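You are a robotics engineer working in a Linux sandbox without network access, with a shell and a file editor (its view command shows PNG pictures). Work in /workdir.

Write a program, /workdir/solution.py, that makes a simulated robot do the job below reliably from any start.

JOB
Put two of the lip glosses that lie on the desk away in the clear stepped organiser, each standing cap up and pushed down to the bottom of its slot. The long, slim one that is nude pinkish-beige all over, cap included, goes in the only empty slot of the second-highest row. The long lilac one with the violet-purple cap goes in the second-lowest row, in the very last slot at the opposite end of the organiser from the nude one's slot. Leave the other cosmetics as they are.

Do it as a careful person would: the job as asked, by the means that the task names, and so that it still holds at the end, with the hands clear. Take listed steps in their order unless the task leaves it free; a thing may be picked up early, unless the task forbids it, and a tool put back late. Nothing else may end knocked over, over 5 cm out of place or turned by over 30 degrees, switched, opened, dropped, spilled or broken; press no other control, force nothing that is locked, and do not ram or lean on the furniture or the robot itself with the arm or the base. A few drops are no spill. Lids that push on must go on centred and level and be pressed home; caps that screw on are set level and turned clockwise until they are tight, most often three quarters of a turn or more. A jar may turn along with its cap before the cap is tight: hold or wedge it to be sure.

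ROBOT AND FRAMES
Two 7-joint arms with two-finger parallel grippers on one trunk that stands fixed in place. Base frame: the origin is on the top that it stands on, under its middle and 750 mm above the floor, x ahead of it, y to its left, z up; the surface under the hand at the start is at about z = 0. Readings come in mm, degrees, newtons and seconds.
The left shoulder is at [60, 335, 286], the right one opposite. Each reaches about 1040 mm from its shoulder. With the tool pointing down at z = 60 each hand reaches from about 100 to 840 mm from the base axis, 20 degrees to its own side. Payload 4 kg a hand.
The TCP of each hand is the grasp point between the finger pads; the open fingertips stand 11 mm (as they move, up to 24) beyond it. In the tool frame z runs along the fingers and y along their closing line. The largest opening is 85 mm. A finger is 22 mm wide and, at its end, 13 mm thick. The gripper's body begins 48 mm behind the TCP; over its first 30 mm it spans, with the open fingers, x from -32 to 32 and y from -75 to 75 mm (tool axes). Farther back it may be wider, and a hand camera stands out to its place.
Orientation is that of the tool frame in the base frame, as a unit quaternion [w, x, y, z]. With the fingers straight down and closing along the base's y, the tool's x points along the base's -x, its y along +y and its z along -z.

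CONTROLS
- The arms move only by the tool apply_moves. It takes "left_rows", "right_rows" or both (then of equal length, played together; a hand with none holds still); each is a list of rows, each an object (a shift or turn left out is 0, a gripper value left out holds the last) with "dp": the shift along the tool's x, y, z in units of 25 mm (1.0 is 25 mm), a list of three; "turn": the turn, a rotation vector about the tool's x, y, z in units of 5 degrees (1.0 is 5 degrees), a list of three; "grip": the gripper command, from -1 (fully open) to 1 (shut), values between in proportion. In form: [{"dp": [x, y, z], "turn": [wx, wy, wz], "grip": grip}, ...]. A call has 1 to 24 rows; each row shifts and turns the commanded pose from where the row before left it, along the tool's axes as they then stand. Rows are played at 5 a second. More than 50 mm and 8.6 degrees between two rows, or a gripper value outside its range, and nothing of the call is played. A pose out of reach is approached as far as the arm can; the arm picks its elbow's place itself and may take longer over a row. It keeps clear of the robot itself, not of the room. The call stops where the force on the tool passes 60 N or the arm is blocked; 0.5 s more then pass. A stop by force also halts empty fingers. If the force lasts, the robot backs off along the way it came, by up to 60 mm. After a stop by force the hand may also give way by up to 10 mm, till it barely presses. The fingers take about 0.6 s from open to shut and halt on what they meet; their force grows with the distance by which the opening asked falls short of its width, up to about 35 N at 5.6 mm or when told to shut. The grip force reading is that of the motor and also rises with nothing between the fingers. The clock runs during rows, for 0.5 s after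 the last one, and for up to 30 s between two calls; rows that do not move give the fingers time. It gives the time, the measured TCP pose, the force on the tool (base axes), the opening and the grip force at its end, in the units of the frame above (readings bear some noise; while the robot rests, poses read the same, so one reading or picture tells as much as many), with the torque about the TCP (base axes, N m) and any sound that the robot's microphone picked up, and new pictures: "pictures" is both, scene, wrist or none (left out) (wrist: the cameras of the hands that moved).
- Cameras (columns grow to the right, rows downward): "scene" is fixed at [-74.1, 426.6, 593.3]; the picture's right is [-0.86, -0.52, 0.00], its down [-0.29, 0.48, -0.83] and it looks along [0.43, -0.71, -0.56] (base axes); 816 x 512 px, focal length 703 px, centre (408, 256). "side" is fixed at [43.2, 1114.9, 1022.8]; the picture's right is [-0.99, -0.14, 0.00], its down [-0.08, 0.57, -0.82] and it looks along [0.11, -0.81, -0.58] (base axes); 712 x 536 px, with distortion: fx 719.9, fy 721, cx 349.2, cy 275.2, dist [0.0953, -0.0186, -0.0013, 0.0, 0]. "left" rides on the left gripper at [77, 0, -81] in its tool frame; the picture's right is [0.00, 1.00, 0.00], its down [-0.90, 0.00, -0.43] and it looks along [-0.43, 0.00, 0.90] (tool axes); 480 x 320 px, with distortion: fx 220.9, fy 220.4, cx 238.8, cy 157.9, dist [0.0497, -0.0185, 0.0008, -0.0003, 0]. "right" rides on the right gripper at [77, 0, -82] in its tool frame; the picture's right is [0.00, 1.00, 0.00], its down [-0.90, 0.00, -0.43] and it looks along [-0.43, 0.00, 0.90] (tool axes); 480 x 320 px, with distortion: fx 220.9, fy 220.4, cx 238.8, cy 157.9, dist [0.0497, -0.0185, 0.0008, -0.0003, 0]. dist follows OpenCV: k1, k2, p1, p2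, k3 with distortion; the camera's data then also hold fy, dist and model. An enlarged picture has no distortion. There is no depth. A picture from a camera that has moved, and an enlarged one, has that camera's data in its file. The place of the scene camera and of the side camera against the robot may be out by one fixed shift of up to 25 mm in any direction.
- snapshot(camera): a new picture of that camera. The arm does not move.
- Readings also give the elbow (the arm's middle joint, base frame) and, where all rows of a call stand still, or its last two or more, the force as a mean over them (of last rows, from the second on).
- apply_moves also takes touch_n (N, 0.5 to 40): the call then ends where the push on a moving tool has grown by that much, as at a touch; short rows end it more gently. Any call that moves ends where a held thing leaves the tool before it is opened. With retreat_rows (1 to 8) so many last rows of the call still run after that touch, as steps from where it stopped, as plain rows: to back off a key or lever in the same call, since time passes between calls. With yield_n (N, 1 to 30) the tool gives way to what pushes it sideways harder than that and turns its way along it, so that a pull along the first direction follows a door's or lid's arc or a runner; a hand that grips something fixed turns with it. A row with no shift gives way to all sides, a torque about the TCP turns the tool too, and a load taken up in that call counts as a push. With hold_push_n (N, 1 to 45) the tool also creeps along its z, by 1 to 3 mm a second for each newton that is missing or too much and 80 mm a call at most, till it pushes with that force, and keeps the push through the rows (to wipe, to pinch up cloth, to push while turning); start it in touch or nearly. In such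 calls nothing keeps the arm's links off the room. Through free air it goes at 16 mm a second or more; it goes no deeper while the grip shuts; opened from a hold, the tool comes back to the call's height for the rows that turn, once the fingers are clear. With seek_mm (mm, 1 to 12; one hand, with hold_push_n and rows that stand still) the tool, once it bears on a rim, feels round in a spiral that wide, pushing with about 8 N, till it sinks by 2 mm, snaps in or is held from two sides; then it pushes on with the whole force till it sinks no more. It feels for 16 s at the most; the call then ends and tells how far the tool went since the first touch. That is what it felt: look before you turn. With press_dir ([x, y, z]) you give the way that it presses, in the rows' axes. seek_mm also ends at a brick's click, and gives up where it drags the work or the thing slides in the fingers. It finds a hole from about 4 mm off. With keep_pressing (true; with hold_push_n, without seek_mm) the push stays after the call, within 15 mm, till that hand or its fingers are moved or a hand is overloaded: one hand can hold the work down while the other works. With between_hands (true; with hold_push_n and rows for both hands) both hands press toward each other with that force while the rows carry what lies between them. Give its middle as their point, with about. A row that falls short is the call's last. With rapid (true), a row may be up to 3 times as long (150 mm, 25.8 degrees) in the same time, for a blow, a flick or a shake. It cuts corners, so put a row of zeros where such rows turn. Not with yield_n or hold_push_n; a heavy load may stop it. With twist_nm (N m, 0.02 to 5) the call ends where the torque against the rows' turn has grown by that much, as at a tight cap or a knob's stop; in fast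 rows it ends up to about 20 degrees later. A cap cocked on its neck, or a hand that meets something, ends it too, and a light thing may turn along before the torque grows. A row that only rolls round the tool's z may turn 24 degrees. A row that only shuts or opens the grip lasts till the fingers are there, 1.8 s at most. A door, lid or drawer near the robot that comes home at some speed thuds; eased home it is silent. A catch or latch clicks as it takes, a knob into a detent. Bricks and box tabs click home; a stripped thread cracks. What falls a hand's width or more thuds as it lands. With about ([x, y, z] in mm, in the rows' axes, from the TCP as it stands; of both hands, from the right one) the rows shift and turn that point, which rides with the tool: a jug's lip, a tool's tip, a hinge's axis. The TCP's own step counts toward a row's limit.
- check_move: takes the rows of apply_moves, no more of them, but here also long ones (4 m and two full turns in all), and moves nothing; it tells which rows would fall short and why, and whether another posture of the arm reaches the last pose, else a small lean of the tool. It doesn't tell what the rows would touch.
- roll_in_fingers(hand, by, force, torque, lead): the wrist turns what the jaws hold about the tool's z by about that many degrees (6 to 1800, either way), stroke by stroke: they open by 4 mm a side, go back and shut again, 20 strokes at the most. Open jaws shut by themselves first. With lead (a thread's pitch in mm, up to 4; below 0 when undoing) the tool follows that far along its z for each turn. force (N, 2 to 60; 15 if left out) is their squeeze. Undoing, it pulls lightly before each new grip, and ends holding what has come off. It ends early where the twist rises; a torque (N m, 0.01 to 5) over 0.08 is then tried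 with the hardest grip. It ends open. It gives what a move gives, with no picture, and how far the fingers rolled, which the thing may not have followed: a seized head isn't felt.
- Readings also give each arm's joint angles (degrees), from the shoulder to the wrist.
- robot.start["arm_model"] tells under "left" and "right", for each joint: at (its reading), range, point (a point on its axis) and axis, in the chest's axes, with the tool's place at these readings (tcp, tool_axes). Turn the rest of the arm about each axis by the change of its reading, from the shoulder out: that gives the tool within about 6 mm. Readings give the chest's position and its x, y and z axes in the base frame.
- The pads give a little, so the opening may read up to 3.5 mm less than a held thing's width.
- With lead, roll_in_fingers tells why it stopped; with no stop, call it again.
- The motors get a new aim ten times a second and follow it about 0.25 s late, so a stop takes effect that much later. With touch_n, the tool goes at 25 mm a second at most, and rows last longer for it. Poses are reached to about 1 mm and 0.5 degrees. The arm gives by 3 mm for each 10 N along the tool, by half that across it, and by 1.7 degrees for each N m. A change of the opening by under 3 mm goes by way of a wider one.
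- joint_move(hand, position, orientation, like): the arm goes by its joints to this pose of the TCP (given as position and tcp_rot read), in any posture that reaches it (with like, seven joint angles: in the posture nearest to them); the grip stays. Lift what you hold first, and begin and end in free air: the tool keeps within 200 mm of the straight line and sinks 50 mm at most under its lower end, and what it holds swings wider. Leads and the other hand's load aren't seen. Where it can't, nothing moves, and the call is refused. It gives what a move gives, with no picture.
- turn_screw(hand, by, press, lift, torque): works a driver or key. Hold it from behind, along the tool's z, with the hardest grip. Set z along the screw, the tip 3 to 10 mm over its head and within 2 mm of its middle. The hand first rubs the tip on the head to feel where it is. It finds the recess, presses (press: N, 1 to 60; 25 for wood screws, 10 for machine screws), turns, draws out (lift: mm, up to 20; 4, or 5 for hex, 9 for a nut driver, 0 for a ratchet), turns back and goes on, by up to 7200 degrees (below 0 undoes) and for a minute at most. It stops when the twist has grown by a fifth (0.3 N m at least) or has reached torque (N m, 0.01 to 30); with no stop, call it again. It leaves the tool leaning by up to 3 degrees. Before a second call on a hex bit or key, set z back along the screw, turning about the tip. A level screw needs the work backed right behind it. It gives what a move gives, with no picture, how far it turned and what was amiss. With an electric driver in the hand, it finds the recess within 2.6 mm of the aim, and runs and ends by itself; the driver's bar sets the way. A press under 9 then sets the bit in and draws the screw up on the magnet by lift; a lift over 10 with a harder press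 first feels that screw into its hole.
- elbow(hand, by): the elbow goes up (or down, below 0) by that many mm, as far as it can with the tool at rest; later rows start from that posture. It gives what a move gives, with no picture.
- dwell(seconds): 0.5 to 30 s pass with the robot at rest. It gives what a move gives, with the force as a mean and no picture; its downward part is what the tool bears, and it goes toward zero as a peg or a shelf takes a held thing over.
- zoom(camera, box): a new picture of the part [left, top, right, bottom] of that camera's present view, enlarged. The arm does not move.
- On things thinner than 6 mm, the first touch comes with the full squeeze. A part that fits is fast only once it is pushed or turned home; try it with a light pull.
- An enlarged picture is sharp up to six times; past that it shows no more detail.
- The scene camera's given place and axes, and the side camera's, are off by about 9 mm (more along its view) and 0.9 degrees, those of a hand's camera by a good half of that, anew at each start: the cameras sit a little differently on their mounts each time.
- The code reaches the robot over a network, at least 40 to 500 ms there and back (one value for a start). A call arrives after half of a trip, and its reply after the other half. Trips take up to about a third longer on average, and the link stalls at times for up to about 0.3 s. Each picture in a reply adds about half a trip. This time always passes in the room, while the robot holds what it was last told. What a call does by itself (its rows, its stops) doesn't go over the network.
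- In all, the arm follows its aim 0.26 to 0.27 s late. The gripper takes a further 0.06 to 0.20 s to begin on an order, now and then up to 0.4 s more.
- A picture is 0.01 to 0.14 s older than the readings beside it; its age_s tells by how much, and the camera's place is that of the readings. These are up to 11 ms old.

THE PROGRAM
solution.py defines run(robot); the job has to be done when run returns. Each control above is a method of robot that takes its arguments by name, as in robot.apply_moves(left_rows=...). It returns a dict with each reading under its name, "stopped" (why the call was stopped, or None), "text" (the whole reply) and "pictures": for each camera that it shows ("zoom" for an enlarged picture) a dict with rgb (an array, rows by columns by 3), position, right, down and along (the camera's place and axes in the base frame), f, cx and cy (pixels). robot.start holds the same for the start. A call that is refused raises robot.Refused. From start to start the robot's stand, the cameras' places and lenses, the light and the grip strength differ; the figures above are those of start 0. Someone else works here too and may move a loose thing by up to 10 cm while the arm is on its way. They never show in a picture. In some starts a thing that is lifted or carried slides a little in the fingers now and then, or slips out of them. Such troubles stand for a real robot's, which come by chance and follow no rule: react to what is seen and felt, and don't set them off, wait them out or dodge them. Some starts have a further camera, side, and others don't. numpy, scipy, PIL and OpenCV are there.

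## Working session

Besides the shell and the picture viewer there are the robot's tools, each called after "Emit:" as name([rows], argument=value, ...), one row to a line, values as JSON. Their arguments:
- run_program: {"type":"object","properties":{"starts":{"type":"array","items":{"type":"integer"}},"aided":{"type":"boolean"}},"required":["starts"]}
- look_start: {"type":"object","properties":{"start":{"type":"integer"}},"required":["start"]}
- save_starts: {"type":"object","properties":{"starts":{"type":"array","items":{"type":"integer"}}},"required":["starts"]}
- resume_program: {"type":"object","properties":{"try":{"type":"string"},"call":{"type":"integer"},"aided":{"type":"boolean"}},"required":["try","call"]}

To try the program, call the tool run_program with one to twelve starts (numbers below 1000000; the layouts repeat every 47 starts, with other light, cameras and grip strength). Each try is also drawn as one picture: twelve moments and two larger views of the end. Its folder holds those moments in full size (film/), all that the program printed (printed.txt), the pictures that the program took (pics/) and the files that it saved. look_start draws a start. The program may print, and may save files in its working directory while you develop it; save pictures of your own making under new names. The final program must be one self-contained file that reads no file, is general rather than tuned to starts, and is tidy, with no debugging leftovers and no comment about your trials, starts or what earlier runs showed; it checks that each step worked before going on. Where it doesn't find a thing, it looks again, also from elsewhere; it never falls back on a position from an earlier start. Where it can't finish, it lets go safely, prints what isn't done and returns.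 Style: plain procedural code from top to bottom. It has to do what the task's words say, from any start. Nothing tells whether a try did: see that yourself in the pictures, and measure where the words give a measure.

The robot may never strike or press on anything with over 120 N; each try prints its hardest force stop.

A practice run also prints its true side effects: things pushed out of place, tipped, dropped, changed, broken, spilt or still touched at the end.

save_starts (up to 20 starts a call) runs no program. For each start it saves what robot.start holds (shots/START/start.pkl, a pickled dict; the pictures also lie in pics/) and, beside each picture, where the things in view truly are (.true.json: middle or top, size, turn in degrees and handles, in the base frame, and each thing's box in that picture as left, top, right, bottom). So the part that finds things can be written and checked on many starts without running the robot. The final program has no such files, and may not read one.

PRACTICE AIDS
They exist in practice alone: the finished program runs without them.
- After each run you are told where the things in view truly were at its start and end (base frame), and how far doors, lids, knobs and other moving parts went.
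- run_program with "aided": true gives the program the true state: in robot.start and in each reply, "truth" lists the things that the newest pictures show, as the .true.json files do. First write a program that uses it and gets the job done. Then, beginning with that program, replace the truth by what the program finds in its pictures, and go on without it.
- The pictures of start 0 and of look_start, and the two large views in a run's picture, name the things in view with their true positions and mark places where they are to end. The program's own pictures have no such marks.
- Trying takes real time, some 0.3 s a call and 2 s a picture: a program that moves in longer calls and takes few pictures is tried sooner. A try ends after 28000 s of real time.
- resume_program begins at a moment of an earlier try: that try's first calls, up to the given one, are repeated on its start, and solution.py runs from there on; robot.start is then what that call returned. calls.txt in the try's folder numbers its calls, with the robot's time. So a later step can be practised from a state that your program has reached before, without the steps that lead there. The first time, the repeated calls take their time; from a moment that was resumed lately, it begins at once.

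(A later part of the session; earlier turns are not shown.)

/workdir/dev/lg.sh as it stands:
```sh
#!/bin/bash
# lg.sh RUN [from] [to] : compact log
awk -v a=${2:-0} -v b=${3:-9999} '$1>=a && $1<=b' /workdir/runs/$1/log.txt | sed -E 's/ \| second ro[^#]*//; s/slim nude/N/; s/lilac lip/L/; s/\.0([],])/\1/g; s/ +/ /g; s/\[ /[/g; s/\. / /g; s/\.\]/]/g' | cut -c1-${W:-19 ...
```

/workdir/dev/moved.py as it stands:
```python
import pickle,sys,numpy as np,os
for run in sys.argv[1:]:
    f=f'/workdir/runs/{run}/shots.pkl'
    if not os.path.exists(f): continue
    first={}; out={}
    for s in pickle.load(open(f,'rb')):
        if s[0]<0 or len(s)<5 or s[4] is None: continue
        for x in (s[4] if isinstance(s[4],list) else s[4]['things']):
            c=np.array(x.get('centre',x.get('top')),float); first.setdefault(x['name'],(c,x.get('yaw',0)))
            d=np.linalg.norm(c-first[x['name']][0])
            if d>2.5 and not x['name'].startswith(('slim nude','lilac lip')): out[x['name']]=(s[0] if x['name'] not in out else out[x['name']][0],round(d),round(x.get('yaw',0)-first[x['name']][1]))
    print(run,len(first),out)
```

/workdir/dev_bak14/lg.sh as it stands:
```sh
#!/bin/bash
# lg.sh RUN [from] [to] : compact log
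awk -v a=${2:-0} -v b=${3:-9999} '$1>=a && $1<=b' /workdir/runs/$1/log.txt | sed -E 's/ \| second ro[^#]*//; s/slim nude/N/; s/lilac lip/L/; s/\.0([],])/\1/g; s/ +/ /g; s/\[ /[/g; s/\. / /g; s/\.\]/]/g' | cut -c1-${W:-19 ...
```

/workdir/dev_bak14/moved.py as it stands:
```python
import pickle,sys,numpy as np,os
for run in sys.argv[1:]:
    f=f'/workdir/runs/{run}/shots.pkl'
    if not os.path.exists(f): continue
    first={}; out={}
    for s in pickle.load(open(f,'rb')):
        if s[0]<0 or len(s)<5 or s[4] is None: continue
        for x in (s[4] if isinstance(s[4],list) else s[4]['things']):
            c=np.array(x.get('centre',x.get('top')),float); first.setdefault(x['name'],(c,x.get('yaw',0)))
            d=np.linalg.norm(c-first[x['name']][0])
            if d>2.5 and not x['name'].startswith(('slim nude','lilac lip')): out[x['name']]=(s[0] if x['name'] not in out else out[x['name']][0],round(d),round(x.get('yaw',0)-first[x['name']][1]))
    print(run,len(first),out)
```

Emit:
run_program(starts=[36,41,42,44,45,47,48,49,50,51,52,53], aided=true)

```text
start 36: the program ran to its end; ended at 476 s after 248 calls; force stops 0; side effects: none; picture: runs/018_start36/film.png
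truly, at the start (base frame, mm): slim nude lip gloss middle [364.0, 76.0, 7.0], turned -83.0 degrees; third row sixth slot top [402.0, -79.0, 16.0], turned -89.0 degrees; lilac lip gloss middle [266.0, 45.0, 8.0], turned -6.0 degrees; second row first slot top [375.0, 50.0, 8.0], turned -89.0 degrees; lilac highlighter pen cap middle [570.0, 365.0, 123.0], turned -58.0 degrees; grey-capped pen cap middle [557.0, 376.0, 119.0], turned -59.0 degrees; green-capped pen cap middle [552.0, 392.0, 123.0], turned -59.0 degrees; grey-blue click pen button middle [598.0, 426.0, 168.0], slid to -0.0 (shut 0.0, open 5.0); black gel pen cap middle [615.0, 380.0, 138.0], turned -59.0 degrees; gold pen cap middle [618.0, 396.0, 148.0], turned -59.0 degrees; mint pen cap middle [566.0, 421.0, 130.0], turned -59.0 degrees; brick-red lip gloss wand middle [428.0, -80.0, 95.0], turned -90.0 degrees; short black pen cap middle [581.0, 425.0, 123.0], turned -58.0 degrees; pink spotted pen middle [601.0, 368.0, 92.0], turned -59.0 degrees; pink rosette lip gloss wand middle [427.0, -24.0, 102.0], turned -90.0 degrees; white ballpoint pen middle [586.0, 364.0, 74.0], turned -58.0 degrees
truly, at the end (base frame, mm): slim nude lip gloss middle [401.0, -80.0, 58.0], turned -179.0 degrees; third row sixth slot top [402.0, -79.0, 16.0], turned -89.0 degrees; lilac lip gloss middle [375.0, 50.0, 44.0], turned -180.0 degrees; second row first slot top [375.0, 50.0, 8.0], turned -89.0 degrees; sweet tub lid middle [451.0, -480.0, 109.0], turned -128.0 degrees; green-capped pen cap middle [552.0, 392.0, 123.0], turned -59.0 degrees; mint pen cap middle [566.0, 421.0, 130.0], turned -59.0 degrees; grey-capped pen cap middle [557.0, 376.0, 119.0], turned -59.0 degrees; grey-blue click pen button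 middle [598.0, 426.0, 168.0], slid to -0.0 (shut 0.0, open 5.0); lilac highlighter pen cap middle [570.0, 365.0, 123.0], turned -58.0 degrees; short black pen cap middle [581.0, 425.0, 123.0], turned -58.0 degrees; black sunglasses middle [548.0, -331.0, 94.0], turned -98.0 degrees; gold pen cap middle [618.0, 396.0, 148.0], turned -59.0 degrees; cream jar lid middle [298.0, -473.0, 50.0], turned -115.0 degrees; red sweet tub middle [451.0, -480.0, 56.0], turned -128.0 degrees; black gel pen cap middle [615.0, 380.0, 138.0], turned -59.0 degrees
truly, parts that move: grey-blue click pen button slides from 0 (shut) to 5 (open) mm: -0 at the start, -0 to -0 on the way, -0 at the end; powder compact lid turns from 0 (shut) to 100 (open) degrees: 0.1 at the start, 0.1 to 0.1 on the way, 0.1 at the end; grey-blue basket left handle turns from 0 (shut) to 104 (open) degrees: -0 at the start, -0 to -0 on the way, -0 at the end; pale pink basket right handle turns from 0 (shut) to 104 (open) degrees: -0 at the start, -0 to -0 on the way, -0 at the end
Setback with the nude gloss: it slipped out of the fingers
The nude gloss stands in its slot.
Setback with the lilac gloss: it slipped out of the fingers
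Setback with the lilac gloss: it slipped out of the fingers
The lilac gloss stands in its slot.

start 41: the program ran to its end; ended at 463 s after 243 calls; force stops 0; side effects: none; picture: runs/018_start41/film.png
truly, at the start (base frame, mm): slim nude lip gloss middle [364.0, 76.0, 7.0], turned -83.0 degrees; third row sixth slot top [402.0, -79.0, 16.0], turned -89.0 degrees; lilac lip gloss middle [266.0, 45.0, 8.0], turned -6.0 degrees; second row first slot top [375.0, 50.0, 8.0], turned -89.0 degrees; lilac highlighter pen cap middle [570.0, 365.0, 123.0], turned -58.0 degrees; brick-red lip gloss wand middle [428.0, -80.0, 95.0], turned -90.0 degrees; grey-capped pen cap middle [556.0, 376.0, 119.0], turned -59.0 degrees; beige square lip gloss wand middle [427.0, 50.0, 103.0], turned -90.0 degrees; green-capped pen cap middle [552.0, 392.0, 123.0], turned -59.0 degrees; black gel pen cap middle [615.0, 380.0, 138.0], turned -59.0 degrees; gold pen cap middle [618.0, 396.0, 148.0], turned -59.0 degrees; plum lip gloss wand middle [427.0, 28.0, 103.0], turned -90.0 degrees; white and lime pen button middle [614.0, 413.0, 166.0], slid to -0.0 (shut 0.0, open 5.0); grey-blue click pen button middle [598.0, 427.0, 168.0], slid to -0.0 (shut 0.0, open 5.0); pink rosette lip gloss wand middle [427.0, -24.0, 102.0], turned -90.0 degrees; dove-topped lip gloss wand middle [428.0, -54.0, 93.0], turned -90.0 degrees
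truly, at the end (base frame, mm): slim nude lip gloss middle [403.0, -79.0, 58.0], turned -178.0 degrees; third row sixth slot top [402.0, -79.0, 16.0], turned -89.0 degrees; lilac lip gloss middle [374.0, 50.0, 44.0], turned 24.0 degrees; second row first slot top [375.0, 50.0, 8.0], turned -89.0 degrees; sweet tub lid middle [451.0, -479.0, 109.0], turned -128.0 degrees; green-capped pen cap middle [552.0, 392.0, 123.0], turned -59.0 degrees; mint pen cap middle [566.0, 421.0, 130.0], turned -59.0 degrees; grey-capped pen cap middle [556.0, 376.0, 119.0], turned -59.0 degrees; grey-blue click pen button middle [598.0, 427.0, 168.0], slid to -0.0 (shut 0.0, open 5.0); lilac highlighter pen cap middle [570.0, 365.0, 123.0], turned -58.0 degrees; short black pen cap middle [581.0, 425.0, 123.0], turned -58.0 degrees; white and lime pen button middle [614.0, 413.0, 166.0], slid to -0.0 (shut 0.0, open 5.0); black sunglasses middle [548.0, -331.0, 94.0], turned -98.0 degrees; cream jar lid middle [298.0, -473.0, 50.0], turned -115.0 degrees; red sweet tub middle [451.0, -479.0, 56.0], turned -128.0 degrees; gold pen cap middle [618.0, 396.0, 148.0], turned -59.0 degrees
truly, parts that move: white and lime pen button slides from 0 (shut) to 5 (open) mm: -0 at the start, -0 to -0 on the way, -0 at the end; grey-blue click pen button slides from 0 (shut) to 5 (open) mm: -0 at the start, -0 to -0 on the way, -0 at the end; powder compact lid turns from 0 (shut) to 100 (open) degrees: 0.1 at the start, 0.1 to 0.1 on the way, 0.1 at the end
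Setback with the nude gloss: it slipped out of the fingers
Setback with the nude gloss: it slipped out of the fingers
The nude gloss stands in its slot.
Setback with the lilac gloss: it slipped out of the fingers
The lilac gloss stands in its slot.

start 42: the program ran to its end; ended at 406 s after 208 calls; force stops 0; side effects: none; picture: runs/018_start42/film.png
truly, at the start (base frame, mm): slim nude lip gloss middle [364.0, 76.0, 7.0], turned -83.0 degrees; third row sixth slot top [402.0, -79.0, 16.0], turned -89.0 degrees; lilac lip gloss middle [266.0, 45.0, 8.0], turned -6.0 degrees; second row first slot top [375.0, 50.0, 8.0], turned -89.0 degrees; brick-red lip gloss wand middle [428.0, -80.0, 95.0], turned -90.0 degrees; pink rosette lip gloss wand middle [427.0, -24.0, 102.0], turned -90.0 degrees; lilac highlighter pen cap middle [570.0, 365.0, 123.0], turned -58.0 degrees; dove-topped lip gloss wand middle [428.0, -54.0, 93.0], turned -90.0 degrees; grey-capped pen cap middle [557.0, 376.0, 119.0], turned -59.0 degrees; dark teal lip gloss wand middle [427.0, 3.0, 103.0], turned -90.0 degrees; green-capped pen cap middle [552.0, 392.0, 123.0], turned -59.0 degrees; pink pearl lip gloss wand middle [402.0, -55.0, 77.0], turned -90.0 degrees; black-capped terracotta lip gloss wand middle [402.0, -31.0, 78.0], turned -90.0 degrees; plum lip gloss wand middle [427.0, 28.0, 103.0], turned -90.0 degrees; grey-blue click pen button middle [598.0, 426.0, 168.0], slid to -0.0 (shut 0.0, open 5.0); gold pen cap middle [618.0, 396.0, 148.0], turned -59.0 degrees
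truly, at the end (base frame, mm): slim nude lip gloss middle [403.0, -80.0, 58.0], turned 91.0 degrees; third row sixth slot top [403.0, -80.0, 16.0], turned -89.0 degrees; lilac lip gloss middle [374.0, 48.0, 44.0], turned 160.0 degrees; second row first slot top [375.0, 49.0, 8.0], turned -89.0 degrees; sweet tub lid middle [451.0, -480.0, 109.0], turned -128.0 degrees; green-capped pen cap middle [552.0, 392.0, 123.0], turned -59.0 degrees; mint pen cap middle [566.0, 421.0, 130.0], turned -59.0 degrees; grey-capped pen cap middle [557.0, 376.0, 119.0], turned -59.0 degrees; grey-blue click pen button middle [598.0, 426.0, 168.0], slid to -0.0 (shut 0.0, open 5.0); lilac highlighter pen cap middle [570.0, 365.0, 123.0], turned -58.0 degrees; short black pen cap middle [581.0, 425.0, 123.0], turned -58.0 degrees; black sunglasses middle [548.0, -331.0, 94.0], turned -98.0 degrees; red sweet tub middle [451.0, -480.0, 56.0], turned -128.0 degrees; gold pen cap middle [618.0, 396.0, 148.0], turned -59.0 degrees; cream jar lid middle [298.0, -473.0, 50.0], turned -115.0 degrees; powder compact lid middle [400.0, -416.0, 25.0], turned to 0.1 degrees (shut 0.0, open 100.0)
truly, parts that move: grey-blue click pen button slides from 0 (shut) to 5 (open) mm: -0 at the start, -0 to -0 on the way, -0 at the end; powder compact lid turns from 0 (shut) to 100 (open) degrees: 0.1 at the start, 0.1 to 0.1 on the way, 0.1 at the end
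Setback with the nude gloss: it slipped out of the fingers
The nude gloss stands in its slot.
Setback with the lilac gloss: it slipped out of the fingers
The lilac gloss stands in its slot.

start 44: the program ran to its end; ended at 720 s after 377 calls; force stops 0; side effects: none; picture: runs/018_start44/film.png
truly, at the start (base frame, mm): slim nude lip gloss middle [364.0, 76.0, 7.0], turned -83.0 degrees; third row sixth slot top [402.0, -79.0, 16.0], turned -89.0 degrees; lilac lip gloss middle [266.0, 45.0, 8.0], turned -6.0 degrees; second row first slot top [375.0, 50.0, 8.0], turned -89.0 degrees; brick-red lip gloss wand middle [428.0, -80.0, 95.0], turned -90.0 degrees; lilac highlighter pen cap middle [570.0, 365.0, 123.0], turned -58.0 degrees; pink rosette lip gloss wand middle [427.0, -24.0, 102.0], turned -90.0 degrees; grey-capped pen cap middle [557.0, 376.0, 119.0], turned -59.0 degrees; dove-topped lip gloss wand middle [428.0, -54.0, 93.0], turned -90.0 degrees; beige square lip gloss wand middle [427.0, 50.0, 103.0], turned -90.0 degrees; green-capped pen cap middle [552.0, 392.0, 123.0], turned -59.0 degrees; dark teal lip gloss wand middle [427.0, 3.0, 103.0], turned -90.0 degrees; pink pearl lip gloss wand middle [402.0, -55.0, 77.0], turned -90.0 degrees; black gel pen cap middle [615.0, 380.0, 138.0], turned -59.0 degrees; black-capped terracotta lip gloss wand middle [402.0, -31.0, 78.0], turned -90.0 degrees; plum lip gloss wand middle [427.0, 28.0, 103.0], turned -90.0 degrees
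truly, at the end (base frame, mm): slim nude lip gloss middle [403.0, -68.0, 58.0], turned 45.0 degrees; third row sixth slot top [403.0, -69.0, 16.0], turned -89.0 degrees; lilac lip gloss middle [375.0, 60.0, 44.0], turned 159.0 degrees; second row first slot top [376.0, 60.0, 8.0], turned -89.0 degrees; sweet tub lid middle [451.0, -480.0, 109.0], turned -128.0 degrees; green-capped pen cap middle [552.0, 392.0, 123.0], turned -59.0 degrees; mint pen cap middle [566.0, 421.0, 130.0], turned -59.0 degrees; grey-capped pen cap middle [557.0, 376.0, 119.0], turned -59.0 degrees; grey-blue click pen button middle [598.0, 426.0, 168.0], slid to -0.0 (shut 0.0, open 5.0); lilac highlighter pen cap middle [570.0, 365.0, 123.0], turned -58.0 degrees; short black pen cap middle [581.0, 425.0, 123.0], turned -58.0 degrees; white and lime pen button middle [614.0, 413.0, 166.0], slid to -0.0 (shut 0.0, open 5.0); black sunglasses middle [548.0, -331.0, 94.0], turned -98.0 degrees; red sweet tub middle [451.0, -480.0, 56.0], turned -128.0 degrees; cream jar lid middle [298.0, -473.0, 50.0], turned -115.0 degrees; gold pen cap middle [618.0, 396.0, 148.0], turned -59.0 degrees
truly, parts that move: white and lime pen button slides from 0 (shut) to 5 (open) mm: -0 at the start, -0 to -0 on the way, -0 at the end; grey-blue click pen button slides from 0 (shut) to 5 (open) mm: -0 at the start, -0 to -0 on the way, -0 at the end; teal trinket box lid turns from 0 (shut) to 115 (open) degrees: -0 at the start, -0 to -0 on the way, -0 at the end; powder compact lid turns from 0 (shut) to 100 (open) degrees: 0.1 at the start, 0.1 to 0.1 on the way, 0.1 at the end
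Setback with the nude gloss: it slipped out of the fingers
Setback with the nude gloss: it slipped out of the fingers
Setback with the nude gloss: the left hand met something before its fingers were round it
Setback with the nude gloss: it slipped out of the fingers
The nude gloss stands in its slot.
Setback with the lilac gloss: it slipped out of the fingers
The lilac gloss stands in its slot.

start 45: the program ran to its end; ended at 359 s after 175 calls; force stops 0; side effects: none; picture: runs/018_start45/film.png
truly, at the start (base frame, mm): slim nude lip gloss middle [364.0, 76.0, 7.0], turned -83.0 degrees; third row sixth slot top [402.0, -79.0, 16.0], turned -89.0 degrees; lilac lip gloss middle [266.0, 45.0, 8.0], turned -6.0 degrees; second row first slot top [375.0, 50.0, 8.0], turned -89.0 degrees; grey-blue glasses sleeve middle [593.0, -295.0, 122.0], turned -90.0 degrees; pale pink basket left handle middle [569.0, -240.0, 79.0], turned to -0.0 degrees (shut 0.0, open 104.0); black sunglasses middle [548.0, -331.0, 94.0], turned -98.0 degrees; small wire sunglasses middle [528.0, -281.0, 65.0], turned -90.0 degrees; brick-red lip gloss wand middle [428.0, -80.0, 95.0], turned -90.0 degrees; lilac highlighter pen cap middle [570.0, 365.0, 123.0], turned -58.0 degrees; grey-capped pen cap middle [557.0, 376.0, 119.0], turned -59.0 degrees; green-capped pen cap middle [552.0, 392.0, 123.0], turned -59.0 degrees; pale pink basket right handle middle [569.0, -351.0, 79.0], turned to -0.0 degrees (shut 0.0, open 104.0); blue tissue pack middle [556.0, -252.0, 35.0], turned -89.0 degrees; black gel pen cap middle [615.0, 380.0, 138.0], turned -59.0 degrees; small black hard case middle [587.0, -285.0, 50.0], turned -90.0 degrees
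truly, at the end (base frame, mm): slim nude lip gloss middle [400.0, -79.0, 58.0], turned -180.0 degrees; third row sixth slot top [402.0, -79.0, 16.0], turned -89.0 degrees; lilac lip gloss middle [373.0, 50.0, 44.0], turned 158.0 degrees; second row first slot top [375.0, 50.0, 8.0], turned -89.0 degrees; sweet tub lid middle [451.0, -480.0, 109.0], turned -128.0 degrees; green-capped pen cap middle [552.0, 392.0, 123.0], turned -59.0 degrees; mint pen cap middle [566.0, 421.0, 130.0], turned -59.0 degrees; grey-capped pen cap middle [557.0, 376.0, 119.0], turned -59.0 degrees; lilac highlighter pen cap middle [570.0, 365.0, 123.0], turned -58.0 degrees; short black pen cap middle [581.0, 425.0, 123.0], turned -58.0 degrees; black sunglasses middle [548.0, -331.0, 94.0], turned -98.0 degrees; cream jar lid middle [298.0, -473.0, 50.0], turned -115.0 degrees; gold pen cap middle [618.0, 396.0, 148.0], turned -59.0 degrees; red sweet tub middle [451.0, -480.0, 56.0], turned -128.0 degrees; black gel pen cap middle [615.0, 380.0, 138.0], turned -59.0 degrees; powder compact lid middle [400.0, -416.0, 25.0], turned to 0.1 degrees (shut 0.0, open 100.0)
truly, parts that move: pale pink basket left handle turns from 0 (shut) to 104 (open) degrees: -0 at the start, -0 to -0 on the way, -0 at the end; pale pink basket right handle turns from 0 (shut) to 104 (open) degrees: -0 at the start, -0 to -0 on the way, -0 at the end; powder compact lid turns from 0 (shut) to 100 (open) degrees: 0.1 at the start, 0.1 to 0.1 on the way, 0.1 at the end
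The nude gloss stands in its slot.
The lilac gloss stands in its slot.

start 47: the program ran to its end; ended at 437 s after 199 calls; force stops 0; side effects: none; picture: runs/018_start47/film.png
truly, at the start (base frame, mm): slim nude lip gloss middle [364.0, 26.0, 7.0], turned -83.0 degrees; third row sixth slot top [402.0, -129.0, 16.0], turned -89.0 degrees; lilac lip gloss middle [266.0, -5.0, 8.0], turned -6.0 degrees; second row first slot top [375.0, 0.0, 8.0], turned -89.0 degrees; brick-red lip gloss wand middle [428.0, -130.0, 95.0], turned -90.0 degrees; pale pink basket left handle middle [569.0, -290.0, 79.0], turned to -0.0 degrees (shut 0.0, open 104.0); dove-topped lip gloss wand middle [428.0, -104.0, 93.0], turned -90.0 degrees; pink rosette lip gloss wand middle [427.0, -74.0, 102.0], turned -90.0 degrees; grey-blue glasses sleeve middle [593.0, -345.0, 122.0], turned -90.0 degrees; brick-red lip gloss middle [428.0, -130.0, 71.0], turned -90.0 degrees; pink pearl lip gloss wand middle [402.0, -105.0, 77.0], turned -90.0 degrees; small wire sunglasses middle [528.0, -331.0, 65.0], turned -90.0 degrees; beige square lip gloss wand middle [427.0, 0.0, 103.0], turned -90.0 degrees; dark teal lip gloss wand middle [427.0, -47.0, 103.0], turned -90.0 degrees; black-capped terracotta lip gloss wand middle [402.0, -81.0, 78.0], turned -90.0 degrees; black sunglasses middle [548.0, -381.0, 94.0], turned -98.0 degrees
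truly, at the end (base frame, mm): slim nude lip gloss middle [401.0, -128.0, 58.0], turned 178.0 degrees; third row sixth slot top [402.0, -129.0, 16.0], turned -89.0 degrees; lilac lip gloss middle [375.0, 0.0, 44.0], turned 159.0 degrees; second row first slot top [375.0, 0.0, 8.0], turned -89.0 degrees; sweet tub lid middle [451.0, -530.0, 109.0], turned -128.0 degrees; mint pen cap middle [566.0, 371.0, 130.0], turned -59.0 degrees; green-capped pen cap middle [552.0, 342.0, 123.0], turned -59.0 degrees; grey-blue click pen button middle [598.0, 376.0, 168.0], slid to -0.0 (shut 0.0, open 5.0); grey-capped pen cap middle [557.0, 326.0, 119.0], turned -59.0 degrees; black sunglasses middle [548.0, -381.0, 94.0], turned -98.0 degrees; short black pen cap middle [581.0, 375.0, 123.0], turned -58.0 degrees; lilac highlighter pen cap middle [570.0, 315.0, 123.0], turned -58.0 degrees; white and lime pen button middle [614.0, 363.0, 166.0], slid to -0.0 (shut 0.0, open 5.0); grey-blue glasses sleeve middle [593.0, -345.0, 122.0], turned -90.0 degrees; gold pen cap middle [618.0, 346.0, 148.0], turned -59.0 degrees; small wire sunglasses middle [528.0, -331.0, 65.0], turned -90.0 degrees
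truly, parts that move: pale pink basket left handle turns from 0 (shut) to 104 (open) degrees: -0 at the start, -0 to -0 on the way, -0 at the end; grey-blue click pen button slides from 0 (shut) to 5 (open) mm: -0 at the start, -0 to -0 on the way, -0 at the end; white and lime pen button slides from 0 (shut) to 5 (open) mm: -0 at the start, -0 to -0 on the way, -0 at the end
Setback with the nude gloss: it slipped out of the fingers
The nude gloss stands in its slot.
The lilac gloss stands in its slot.

start 48: the program ran to its end; ended at 58 s after 24 calls; force stops 0; side effects: none; picture: runs/018_start48/film.png
truly, at the start (base frame, mm): slim nude lip gloss middle [364.0, 126.0, 7.0], turned -83.0 degrees; third row sixth slot top [402.0, -29.0, 16.0], turned -89.0 degrees; lilac lip gloss middle [266.0, 95.0, 8.0], turned -6.0 degrees; second row first slot top [375.0, 100.0, 8.0], turned -89.0 degrees; brick-red lip gloss wand middle [428.0, -30.0, 95.0], turned -90.0 degrees; dove-topped lip gloss wand middle [428.0, -4.0, 93.0], turned -90.0 degrees; pink rosette lip gloss wand middle [427.0, 26.0, 102.0], turned -90.0 degrees; pink pearl lip gloss wand middle [402.0, -5.0, 77.0], turned -90.0 degrees; brick-red lip gloss middle [428.0, -30.0, 71.0], turned -90.0 degrees; black-capped terracotta lip gloss wand middle [402.0, 19.0, 78.0], turned -90.0 degrees; dark teal lip gloss wand middle [427.0, 53.0, 103.0], turned -90.0 degrees; dove-topped lip gloss middle [428.0, -3.0, 65.0], turned -90.0 degrees; lilac highlighter pen cap middle [570.0, 415.0, 123.0], turned -58.0 degrees; grey-capped pen cap middle [557.0, 426.0, 119.0], turned -59.0 degrees; black-capped rosewood lip gloss wand middle [401.0, 45.0, 78.0], turned -90.0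 degrees; pale pink basket left handle middle [569.0, -190.0, 79.0], turned to -0.0 degrees (shut 0.0, open 104.0)
truly, at the end (base frame, mm): slim nude lip gloss middle [364.0, 126.0, 7.0], turned -83.0 degrees; third row sixth slot top [402.0, -29.0, 16.0], turned -89.0 degrees; lilac lip gloss middle [266.0, 95.0, 8.0], turned -6.0 degrees; second row first slot top [375.0, 100.0, 8.0], turned -89.0 degrees; sweet tub lid middle [451.0, -430.0, 109.0], turned -128.0 degrees; green-capped pen cap middle [552.0, 442.0, 123.0], turned -59.0 degrees; grey-capped pen cap middle [557.0, 426.0, 119.0], turned -59.0 degrees; lilac highlighter pen cap middle [570.0, 415.0, 123.0], turned -58.0 degrees; red sweet tub middle [451.0, -430.0, 56.0], turned -128.0 degrees; cream jar lid middle [298.0, -423.0, 50.0], turned -115.0 degrees; mint pen cap middle [566.0, 471.0, 130.0], turned -59.0 degrees; powder compact lid middle [400.0, -366.0, 25.0], turned to 0.1 degrees (shut 0.0, open 100.0); short black pen cap middle [582.0, 475.0, 123.0], turned -58.0 degrees; black sunglasses middle [548.0, -281.0, 94.0], turned -98.0 degrees; black gel pen cap middle [615.0, 430.0, 138.0], turned -59.0 degrees; grey-blue basket right handle middle [566.0, -451.0, 79.0], turned to -0.0 degrees (shut 0.0, open 104.0)
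truly, parts that move: pale pink basket left handle turns from 0 (shut) to 104 (open) degrees: -0 at the start, -0 to -0 on the way, -0 at the end; powder compact lid turns from 0 (shut) to 100 (open) degrees: 0.1 at the start, 0.1 to 0.1 on the way, 0.1 at the end; grey-blue basket right handle turns from 0 (shut) to 104 (open) degrees: -0 at the start, -0 to -0 on the way, -0 at the end
Not done: neither gloss is put away; the left hand fell short of its aim.
The left hand is not parked: the left hand fell short of its aim

start 49: the program ran to its end; ended at 800 s after 352 calls; force stops 0; side effects: none; picture: runs/018_start49/film.png
truly, at the start (base frame, mm): slim nude lip gloss middle [364.0, 76.0, 7.0], turned -83.0 degrees; third row sixth slot top [402.0, -79.0, 16.0], turned -89.0 degrees; lilac lip gloss middle [266.0, 45.0, 8.0], turned -6.0 degrees; second row first slot top [375.0, 50.0, 8.0], turned -89.0 degrees; lilac highlighter pen cap middle [570.0, 365.0, 123.0], turned -58.0 degrees; grey-capped pen cap middle [557.0, 376.0, 119.0], turned -59.0 degrees; green-capped pen cap middle [552.0, 392.0, 123.0], turned -59.0 degrees; black gel pen cap middle [615.0, 380.0, 138.0], turned -59.0 degrees; brick-red lip gloss wand middle [428.0, -80.0, 95.0], turned -90.0 degrees; mint pen cap middle [566.0, 421.0, 130.0], turned -59.0 degrees; pink spotted pen middle [601.0, 368.0, 92.0], turned -59.0 degrees; white ballpoint pen middle [586.0, 364.0, 74.0], turned -58.0 degrees; short black pen cap middle [581.0, 425.0, 123.0], turned -58.0 degrees; pink rosette lip gloss wand middle [427.0, -24.0, 102.0], turned -90.0 degrees; lilac highlighter pen middle [572.0, 368.0, 66.0], turned -58.0 degrees; dove-topped lip gloss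 wand middle [428.0, -54.0, 93.0], turned -90.0 degrees
truly, at the end (base frame, mm): slim nude lip gloss middle [402.0, -79.0, 58.0], turned -90.0 degrees; third row sixth slot top [402.0, -79.0, 16.0], turned -89.0 degrees; lilac lip gloss middle [375.0, 49.0, 44.0], turned 159.0 degrees; second row first slot top [375.0, 50.0, 8.0], turned -89.0 degrees; sweet tub lid middle [451.0, -480.0, 109.0], turned -128.0 degrees; green-capped pen cap middle [552.0, 392.0, 123.0], turned -59.0 degrees; mint pen cap middle [566.0, 421.0, 130.0], turned -59.0 degrees; grey-capped pen cap middle [557.0, 376.0, 119.0], turned -59.0 degrees; lilac highlighter pen cap middle [570.0, 365.0, 123.0], turned -58.0 degrees; short black pen cap middle [581.0, 425.0, 123.0], turned -58.0 degrees; black sunglasses middle [548.0, -331.0, 94.0], turned -98.0 degrees; red sweet tub middle [451.0, -480.0, 56.0], turned -128.0 degrees; gold pen cap middle [618.0, 396.0, 148.0], turned -59.0 degrees; cream jar lid middle [298.0, -473.0, 50.0], turned -115.0 degrees; black gel pen cap middle [615.0, 380.0, 138.0], turned -59.0 degrees; powder compact lid middle [400.0, -416.0, 25.0], turned to 0.1 degrees (shut 0.0, open 100.0)
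truly, parts that move: powder compact lid turns from 0 (shut) to 100 (open) degrees: 0.1 at the start, 0.1 to 0.1 on the way, 0.1 at the end; grey-blue basket left handle turns from 0 (shut) to 104 (open) degrees: -0 at the start, -0 to -0 on the way, -0 at the end; pale pink basket right handle turns from 0 (shut) to 104 (open) degrees: -0 at the start, -0 to -0 on the way, -0 at the end; powder compact catch slides from 0 (shut) to 2 (open) mm: -0 at the start, -0 to -0 on the way, -0 at the end
Setback with the nude gloss: it slipped out of the fingers
Setback with the nude gloss: it slipped out of the fingers
Setback with the nude gloss: it slipped out of the fingers
Setback with the nude gloss: it slipped out of the fingers
Setback with the nude gloss: it slipped out of the fingers
The nude gloss stands in its slot.
Setback with the lilac gloss: it slipped out of the fingers
The lilac gloss stands in its slot.

start 50: the program ran to its end; ended at 355 s after 166 calls; force stops 0; side effects: none; picture: runs/018_start50/film.png
truly, at the start (base frame, mm): slim nude lip gloss middle [364.0, 26.0, 7.0], turned -83.0 degrees; third row sixth slot top [402.0, -129.0, 16.0], turned -89.0 degrees; lilac lip gloss middle [266.0, -5.0, 8.0], turned -6.0 degrees; second row first slot top [375.0, 0.0, 8.0], turned -89.0 degrees; brick-red lip gloss wand middle [428.0, -130.0, 95.0], turned -90.0 degrees; pink rosette lip gloss wand middle [427.0, -74.0, 102.0], turned -90.0 degrees; dove-topped lip gloss wand middle [428.0, -104.0, 93.0], turned -90.0 degrees; pink pearl lip gloss wand middle [402.0, -105.0, 77.0], turned -90.0 degrees; black-capped terracotta lip gloss wand middle [402.0, -81.0, 78.0], turned -90.0 degrees; dark teal lip gloss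 wand middle [427.0, -47.0, 103.0], turned -90.0 degrees; brick-red lip gloss middle [428.0, -130.0, 71.0], turned -90.0 degrees; black-capped rosewood lip gloss wand middle [401.0, -55.0, 78.0], turned -90.0 degrees; plum lip gloss wand middle [427.0, -22.0, 103.0], turned -90.0 degrees; dove-topped lip gloss middle [428.0, -103.0, 65.0], turned -90.0 degrees; pink rosette lip gloss middle [429.0, -74.0, 75.0], turned -90.0 degrees; pink pearl lip gloss middle [402.0, -105.0, 50.0], turned -90.0 degrees
truly, at the end (base frame, mm): slim nude lip gloss middle [403.0, -130.0, 58.0], turned -178.0 degrees; third row sixth slot top [402.0, -129.0, 16.0], turned -89.0 degrees; lilac lip gloss middle [374.0, 0.0, 44.0], turned 161.0 degrees; second row first slot top [375.0, 0.0, 8.0], turned -89.0 degrees; sweet tub lid middle [451.0, -530.0, 109.0], turned -128.0 degrees; mint pen cap middle [566.0, 371.0, 130.0], turned -59.0 degrees; green-capped pen cap middle [552.0, 342.0, 123.0], turned -59.0 degrees; grey-blue click pen button middle [598.0, 376.0, 168.0], slid to -0.0 (shut 0.0, open 5.0); grey-capped pen cap middle [557.0, 326.0, 119.0], turned -59.0 degrees; black sunglasses middle [548.0, -381.0, 94.0], turned -98.0 degrees; short black pen cap middle [581.0, 375.0, 123.0], turned -58.0 degrees; lilac highlighter pen cap middle [570.0, 315.0, 123.0], turned -58.0 degrees; grey-blue glasses sleeve middle [593.0, -345.0, 122.0], turned -90.0 degrees; small wire sunglasses middle [528.0, -331.0, 65.0], turned -90.0 degrees; powder compact lid middle [400.0, -466.0, 25.0], turned to 0.1 degrees (shut 0.0, open 100.0); pale pink basket right handle middle [569.0, -401.0, 79.0], turned to -0.0 degrees (shut 0.0, open 104.0)
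truly, parts that move: powder compact lid turns from 0 (shut) to 100 (open) degrees: 0.1 at the start, 0.1 to 0.1 on the way, 0.1 at the end; grey-blue click pen button slides from 0 (shut) to 5 (open) mm: -0 at the start, -0 to -0 on the way, -0 at the end; pale pink basket right handle turns from 0 (shut) to 104 (open) degrees: -0 at the start, -0 to -0 on the way, -0 at the end
The nude gloss stands in its slot.
The lilac gloss stands in its slot.

start 51: the program ran to its end; ended at 395 s after 208 calls; force stops 0; side effects: none; picture: runs/018_start51/film.png
truly, at the start (base frame, mm): slim nude lip gloss middle [364.0, 126.0, 7.0], turned -83.0 degrees; third row sixth slot top [402.0, -29.0, 16.0], turned -89.0 degrees; lilac lip gloss middle [266.0, 95.0, 8.0], turned -6.0 degrees; second row first slot top [375.0, 100.0, 8.0], turned -89.0 degrees; brick-red lip gloss wand middle [428.0, -30.0, 95.0], turned -90.0 degrees; pink rosette lip gloss wand middle [427.0, 26.0, 102.0], turned -90.0 degrees; dove-topped lip gloss wand middle [428.0, -4.0, 93.0], turned -90.0 degrees; lilac highlighter pen cap middle [570.0, 415.0, 123.0], turned -58.0 degrees; grey-capped pen cap middle [557.0, 426.0, 119.0], turned -59.0 degrees; dark teal lip gloss wand middle [427.0, 53.0, 103.0], turned -90.0 degrees; pink pearl lip gloss wand middle [402.0, -5.0, 77.0], turned -90.0 degrees; green-capped pen cap middle [552.0, 442.0, 123.0], turned -59.0 degrees; beige square lip gloss wand middle [427.0, 100.0, 103.0], turned -90.0 degrees; black-capped terracotta lip gloss wand middle [402.0, 19.0, 78.0], turned -90.0 degrees; plum lip gloss wand middle [427.0, 78.0, 103.0], turned -90.0 degrees; brick-red lip gloss middle [428.0, -30.0, 71.0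], turned -90.0 degrees
truly, at the end (base frame, mm): slim nude lip gloss middle [403.0, -29.0, 58.0], turned -178.0 degrees; third row sixth slot top [402.0, -29.0, 16.0], turned -89.0 degrees; lilac lip gloss middle [375.0, 100.0, 44.0], turned 159.0 degrees; second row first slot top [375.0, 100.0, 8.0], turned -89.0 degrees; sweet tub lid middle [451.0, -430.0, 109.0], turned -128.0 degrees; green-capped pen cap middle [552.0, 442.0, 123.0], turned -59.0 degrees; grey-capped pen cap middle [557.0, 426.0, 119.0], turned -59.0 degrees; lilac highlighter pen cap middle [570.0, 415.0, 123.0], turned -58.0 degrees; mint pen cap middle [566.0, 471.0, 130.0], turned -59.0 degrees; grey-blue click pen button middle [598.0, 476.0, 168.0], slid to -0.0 (shut 0.0, open 5.0); red sweet tub middle [451.0, -430.0, 56.0], turned -128.0 degrees; cream jar lid middle [298.0, -423.0, 50.0], turned -115.0 degrees; white and lime pen button middle [614.0, 463.0, 166.0], slid to -0.0 (shut 0.0, open 5.0); short black pen cap middle [582.0, 475.0, 123.0], turned -58.0 degrees; powder compact lid middle [400.0, -366.0, 25.0], turned to 0.1 degrees (shut 0.0, open 100.0); black sunglasses middle [548.0, -281.0, 94.0], turned -98.0 degrees
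truly, parts that move: white and lime pen button slides from 0 (shut) to 5 (open) mm: -0 at the start, -0 to -0 on the way, -0 at the end; grey-blue click pen button slides from 0 (shut) to 5 (open) mm: -0 at the start, -0 to -0 on the way, -0 at the end; powder compact lid turns from 0 (shut) to 100 (open) degrees: 0.1 at the start, 0.1 to 0.1 on the way, 0.1 at the end
Setback with the nude gloss: it slipped out of the fingers
The nude gloss stands in its slot.
Setback with the lilac gloss: it slipped out of the fingers
The lilac gloss stands in its slot.

start 52: the program ran to its end; ended at 449 s after 197 calls; force stops 0; side effects: none; picture: runs/018_start52/film.png
truly, at the start (base frame, mm): slim nude lip gloss middle [364.0, 76.0, 7.0], turned -83.0 degrees; third row sixth slot top [402.0, -79.0, 16.0], turned -89.0 degrees; lilac lip gloss middle [266.0, 45.0, 8.0], turned -6.0 degrees; second row first slot top [375.0, 50.0, 8.0], turned -89.0 degrees; grey-blue glasses sleeve middle [593.0, -295.0, 122.0], turned -90.0 degrees; pale pink basket left handle middle [569.0, -240.0, 79.0], turned to -0.0 degrees (shut 0.0, open 104.0); black sunglasses middle [548.0, -331.0, 94.0], turned -98.0 degrees; small wire sunglasses middle [528.0, -281.0, 65.0], turned -90.0 degrees; brick-red lip gloss wand middle [428.0, -80.0, 95.0], turned -90.0 degrees; pale pink basket right handle middle [569.0, -351.0, 79.0], turned to -0.0 degrees (shut 0.0, open 104.0); blue tissue pack middle [556.0, -252.0, 35.0], turned -89.0 degrees; lilac highlighter pen cap middle [570.0, 365.0, 123.0], turned -58.0 degrees; small black hard case middle [587.0, -285.0, 50.0], turned -90.0 degrees; lens wipe box middle [544.0, -275.0, 32.0], turned -90.0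 degrees; black spectacle case middle [586.0, -330.0, 62.0], turned -90.0 degrees; grey-capped pen cap middle [557.0, 376.0, 119.0], turned -59.0 degrees
truly, at the end (base frame, mm): slim nude lip gloss middle [402.0, -81.0, 58.0], turned 179.0 degrees; third row sixth slot top [402.0, -79.0, 16.0], turned -89.0 degrees; lilac lip gloss middle [374.0, 49.0, 44.0], turned 158.0 degrees; second row first slot top [375.0, 50.0, 8.0], turned -89.0 degrees; sweet tub lid middle [451.0, -480.0, 109.0], turned -128.0 degrees; green-capped pen cap middle [552.0, 392.0, 123.0], turned -59.0 degrees; mint pen cap middle [566.0, 421.0, 130.0], turned -59.0 degrees; grey-capped pen cap middle [557.0, 376.0, 119.0], turned -59.0 degrees; grey-blue click pen button middle [598.0, 426.0, 168.0], slid to -0.0 (shut 0.0, open 5.0); lilac highlighter pen cap middle [570.0, 365.0, 123.0], turned -58.0 degrees; short black pen cap middle [581.0, 425.0, 123.0], turned -58.0 degrees; white and lime pen button middle [614.0, 413.0, 166.0], slid to -0.0 (shut 0.0, open 5.0); black sunglasses middle [548.0, -331.0, 94.0], turned -98.0 degrees; gold pen cap middle [618.0, 396.0, 148.0], turned -59.0 degrees; red sweet tub middle [451.0, -480.0, 56.0], turned -128.0 degrees; cream jar lid middle [298.0, -473.0, 50.0], turned -115.0 degrees
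truly, parts that move: pale pink basket left handle turns from 0 (shut) to 104 (open) degrees: -0 at the start, -0 to -0 on the way, -0 at the end; pale pink basket right handle turns from 0 (shut) to 104 (open) degrees: -0 at the start, -0 to -0 on the way, -0 at the end; white and lime pen button slides from 0 (shut) to 5 (open) mm: -0 at the start, -0 to -0 on the way, -0 at the end; grey-blue click pen button slides from 0 (shut) to 5 (open) mm: -0 at the start, -0 to -0 on the way, -0 at the end; powder compact lid turns from 0 (shut) to 100 (open) degrees: 0.1 at the start, 0.1 to 0.1 on the way, 0.1 at the end
The nude gloss stands in its slot.
Setback with the lilac gloss: a finger came down on something
The lilac gloss stands in its slot.

start 53: the program ran to its end; ended at 374 s after 180 calls; force stops 0; side effects: none; picture: runs/018_start53/film.png
truly, at the start (base frame, mm): slim nude lip gloss middle [364.0, 26.0, 7.0], turned -83.0 degrees; third row sixth slot top [402.0, -129.0, 16.0], turned -89.0 degrees; lilac lip gloss middle [266.0, -5.0, 8.0], turned -6.0 degrees; second row first slot top [375.0, 0.0, 8.0], turned -89.0 degrees; lilac highlighter pen cap middle [570.0, 315.0, 123.0], turned -58.0 degrees; grey-capped pen cap middle [557.0, 326.0, 119.0], turned -59.0 degrees; green-capped pen cap middle [552.0, 342.0, 123.0], turned -59.0 degrees; black gel pen cap middle [615.0, 330.0, 138.0], turned -59.0 degrees; gold pen cap middle [618.0, 346.0, 148.0], turned -59.0 degrees; white and lime pen button middle [614.0, 363.0, 166.0], slid to -0.0 (shut 0.0, open 5.0); grey-blue click pen button middle [598.0, 376.0, 168.0], slid to -0.0 (shut 0.0, open 5.0); mint pen cap middle [566.0, 371.0, 130.0], turned -59.0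 degrees; grey-blue glasses sleeve middle [593.0, -345.0, 122.0], turned -90.0 degrees; pink spotted pen middle [601.0, 318.0, 92.0], turned -59.0 degrees; brick-red lip gloss wand middle [428.0, -130.0, 95.0], turned -90.0 degrees; white ballpoint pen middle [586.0, 314.0, 74.0], turned -58.0 degrees
truly, at the end (base frame, mm): slim nude lip gloss middle [403.0, -129.0, 58.0], turned 180.0 degrees; third row sixth slot top [402.0, -129.0, 16.0], turned -89.0 degrees; lilac lip gloss middle [375.0, -1.0, 44.0], turned 155.0 degrees; second row first slot top [375.0, 0.0, 8.0], turned -89.0 degrees; sweet tub lid middle [451.0, -530.0, 109.0], turned -128.0 degrees; mint pen cap middle [566.0, 371.0, 130.0], turned -59.0 degrees; green-capped pen cap middle [552.0, 342.0, 123.0], turned -59.0 degrees; grey-blue click pen button middle [598.0, 376.0, 168.0], slid to -0.0 (shut 0.0, open 5.0); grey-capped pen cap middle [557.0, 326.0, 119.0], turned -59.0 degrees; black sunglasses middle [548.0, -381.0, 94.0], turned -98.0 degrees; short black pen cap middle [581.0, 375.0, 123.0], turned -58.0 degrees; lilac highlighter pen cap middle [570.0, 315.0, 123.0], turned -58.0 degrees; white and lime pen button middle [614.0, 363.0, 166.0], slid to -0.0 (shut 0.0, open 5.0); gold pen cap middle [618.0, 346.0, 148.0], turned -59.0 degrees; grey-blue glasses sleeve middle [593.0, -345.0, 122.0], turned -90.0 degrees; small wire sunglasses middle [528.0, -331.0, 65.0], turned -90.0 degrees
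truly, parts that move: white and lime pen button slides from 0 (shut) to 5 (open) mm: -0 at the start, -0 to -0 on the way, -0 at the end; grey-blue click pen button slides from 0 (shut) to 5 (open) mm: -0 at the start, -0 to -0 on the way, -0 at the end
Setback with the nude gloss: it slipped out of the fingers
The nude gloss stands in its slot.
The lilac gloss stands in its slot.
```

```bash
cd /workdir; W=330 dev/lg.sh 018_start48 0 30 | sed -E 's/# N .*##//' | cut -c1-260; python3 dev/moved.py $(ls runs | grep ^018) | grep -v '{}' | cut -c1-200; python3 dev/events.py 018_start44 | grep -v "tilt 6[0-9].0->4\|tilt \(90\|89\).0->6"; grep "follow_rack\|view_upright" runs/018_start44/log.txt | cut -c1-110 | head -12
```

```text
 1 2.9  r 9 [389.5 -398.1 299 ] w 85.2 F [-0.2 0.2 -0.9] q [-69 15 -70 101 15 74 175]  
 2 5.4  l 8 [364.1 58.7 303.4] w 85.2 F [1.3 1 -0.7] q [-2 39 -71 79 23 92 114]  
 5 12.0  l 4 [346 32.5 215.5] w 85.2 F [-0.2 -0.3 0.1] q [3 37 -67 97 33 72 102]  
 7 16.4  l 15 [349.4 8.3 222.9] w 85.2 F [0.2 0.1 0.2] q [14 21 -46 106 23 51 31]  
 9 21.7  l 19 [383.8 96.7 220.3] w 85.2 F [0.3 0.7 0.1] q [-23 50 -82 98 30 71 135]  
 11 24.5  l 7 [365.3 152.6 224.6] w 85.2 F [-0.8 0 0 ] q [-16 48 -71 90 24 90 122]  
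 12 24.5 > calibrate = (shot, shot, shot, shot) [2.8s] rack [388.4 36.2 0.6] mount [3.1 3 4.2 -1.6 -0.2 -0.4] [0 0 0 0 0 0] {'left': array([-0 , 0.1], dtype=float32), 'right': (0, 0)}
 13 30.4  l 8 [389.3 401.2 299 ] w 85.2 F [0.3 0.4 -0.3] q [-72 36 -97 101 35 85 150]  
 14 33.8  r 13 [351.2 33.8 218.9] w 85.2 F [0.6 -0.8 0.2] q [18 37 -54 87 28 72 104]  
 16 38.3  r 15 [354.1 59.4 220.5] w 85.2 F [-0.6 -0.1 -0.3] q [32 25 -32 96 21 53 29]  
 18 43.6  r 19 [390 -28.1 221.8] w 85.2 F [-0.5 -0.7 -0.2] q [-10 46 -70 90 22 68 138]  
 20 46.5  r 7 [374.2 -83.7 224.3] w 85.2 F [-0.7 0.6 0 ] q [-2 46 -59 82 18 88 123]  
 21 46.5 > calibrate = None [1.3s] rack [388.4 36.2 0.6] mount [3.1 3 4.2 -1.6 -0.2 -0.4] [0 0 0 0 0 0] {'left': array([-0 , 0.1], dtype=float32), 'right': (0, 0)}
 22 51.4  l 15 [372.8 -5.4 295.5] w 82.9 F [-2.9 30.1 -5.8] q [8 41 -67 73 27 91 109]  left hand out of reach, approached as far as the arm can: row 11 (row 11: the arm would meet the other arm; short by 5.0 mm and 0.0 degrees)
 22 51.4 ! find_slots SETBACK the left hand fell short of its aim
 23 54.6  l 12 [393.3 385.1 314.3] w 85.2 F [1 0.3 0.1] q [-70 32 -96 99 34 86 151]  
 24 57.5  r 10 [389.3 -400.9 299.2] w 85.2 F [0.6 -0.8 1.1] q [-74 26 -88 101 27 79 161]  
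018_start44 65 {'third row sixth slot': (148, 10, 0), 'second row first slot': (148, 10, 0), 'pink rosette lip gloss wand': (148, 10, 0), 'dark teal lip gloss wand': (148, 9, 0), 'plum lip gloss wand'
== 018_start44
  39 l sl slid 1.6s after grip: dist 49->53 tilt 90.0->97.0 hand [319 71 60] w13.3
  40 l sl LOST 4.0s after grip at [319 70 26], hand now [317 202 60], thing [360 102 7] y-88.0 t90.0
   ! 40 it slipped out of the fingers
  86 l sl LOST 1.6s after grip at [377 274 25], hand now [378 273 60], thing [364 276 7] y-88.0 t90.0
   ! 86 it slipped out of the fingers
  128 r sl slid 5.8s after grip: dist 90->93 tilt 45.0->10.0 hand [360 128 197] w13.5
   ! 171 the left hand met something before its fingers were round it
  225 l sl LOST 8.9s after grip at [378 268 26], hand now [380 290 120], thing [333 328 7] y31.0 t90.0
   ! 225 it slipped out of the fingers
  309 l li LOST 4.5s after grip at [264 26 26], hand now [320 200 62], thing [305 138 8] y-43.0 t89.0
   ! 309 it slipped out of the fingers
  340 l li slid 8.4s after grip: dist 19->18 tilt 51.0->44.0 hand [381 293 111] w16.7
 24   44.3   > follow_rack = True [0.1s] rack [387.1 -15.1   0.7]
 46   90.2    > follow_rack = True [0.0s] rack [387.9 -14.8   0.7]
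 93  187.4    > follow_rack = True [0.0s] rack [387.9 -14.7   0.7]
129  255.9    > follow_rack = True [0.1s] rack [387.7 -14.7   0.7]
131  265.1    > follow_rack = True [0.0s] rack [387.6 -14.9   0.7]
148  290.0    > follow_rack = True [1.2s] rack [389.1  -5.1   0.7]
168  323.2     > view_upright = ((shot, shot), [401.7 -98.8   1.7], [-0.003  0.175  0.984]) [0.2s]
175  339.1    > follow_rack = True [0.0s] rack [388.9  -5.    0.7]
195  368.9     > view_upright = ((shot, shot), [402.4 -98.6   1.3], [-0.006  0.174  0.985]) [0.2s]
231  449.1    > follow_rack = True [0.1s] rack [388.9  -4.8   0.8]
266  513.6    > follow_rack = True [0.0s] rack [388.9  -5.    0.8]
268  522.9    > follow_rack = True [0.0s] rack [388.8  -4.8   0.7]
```

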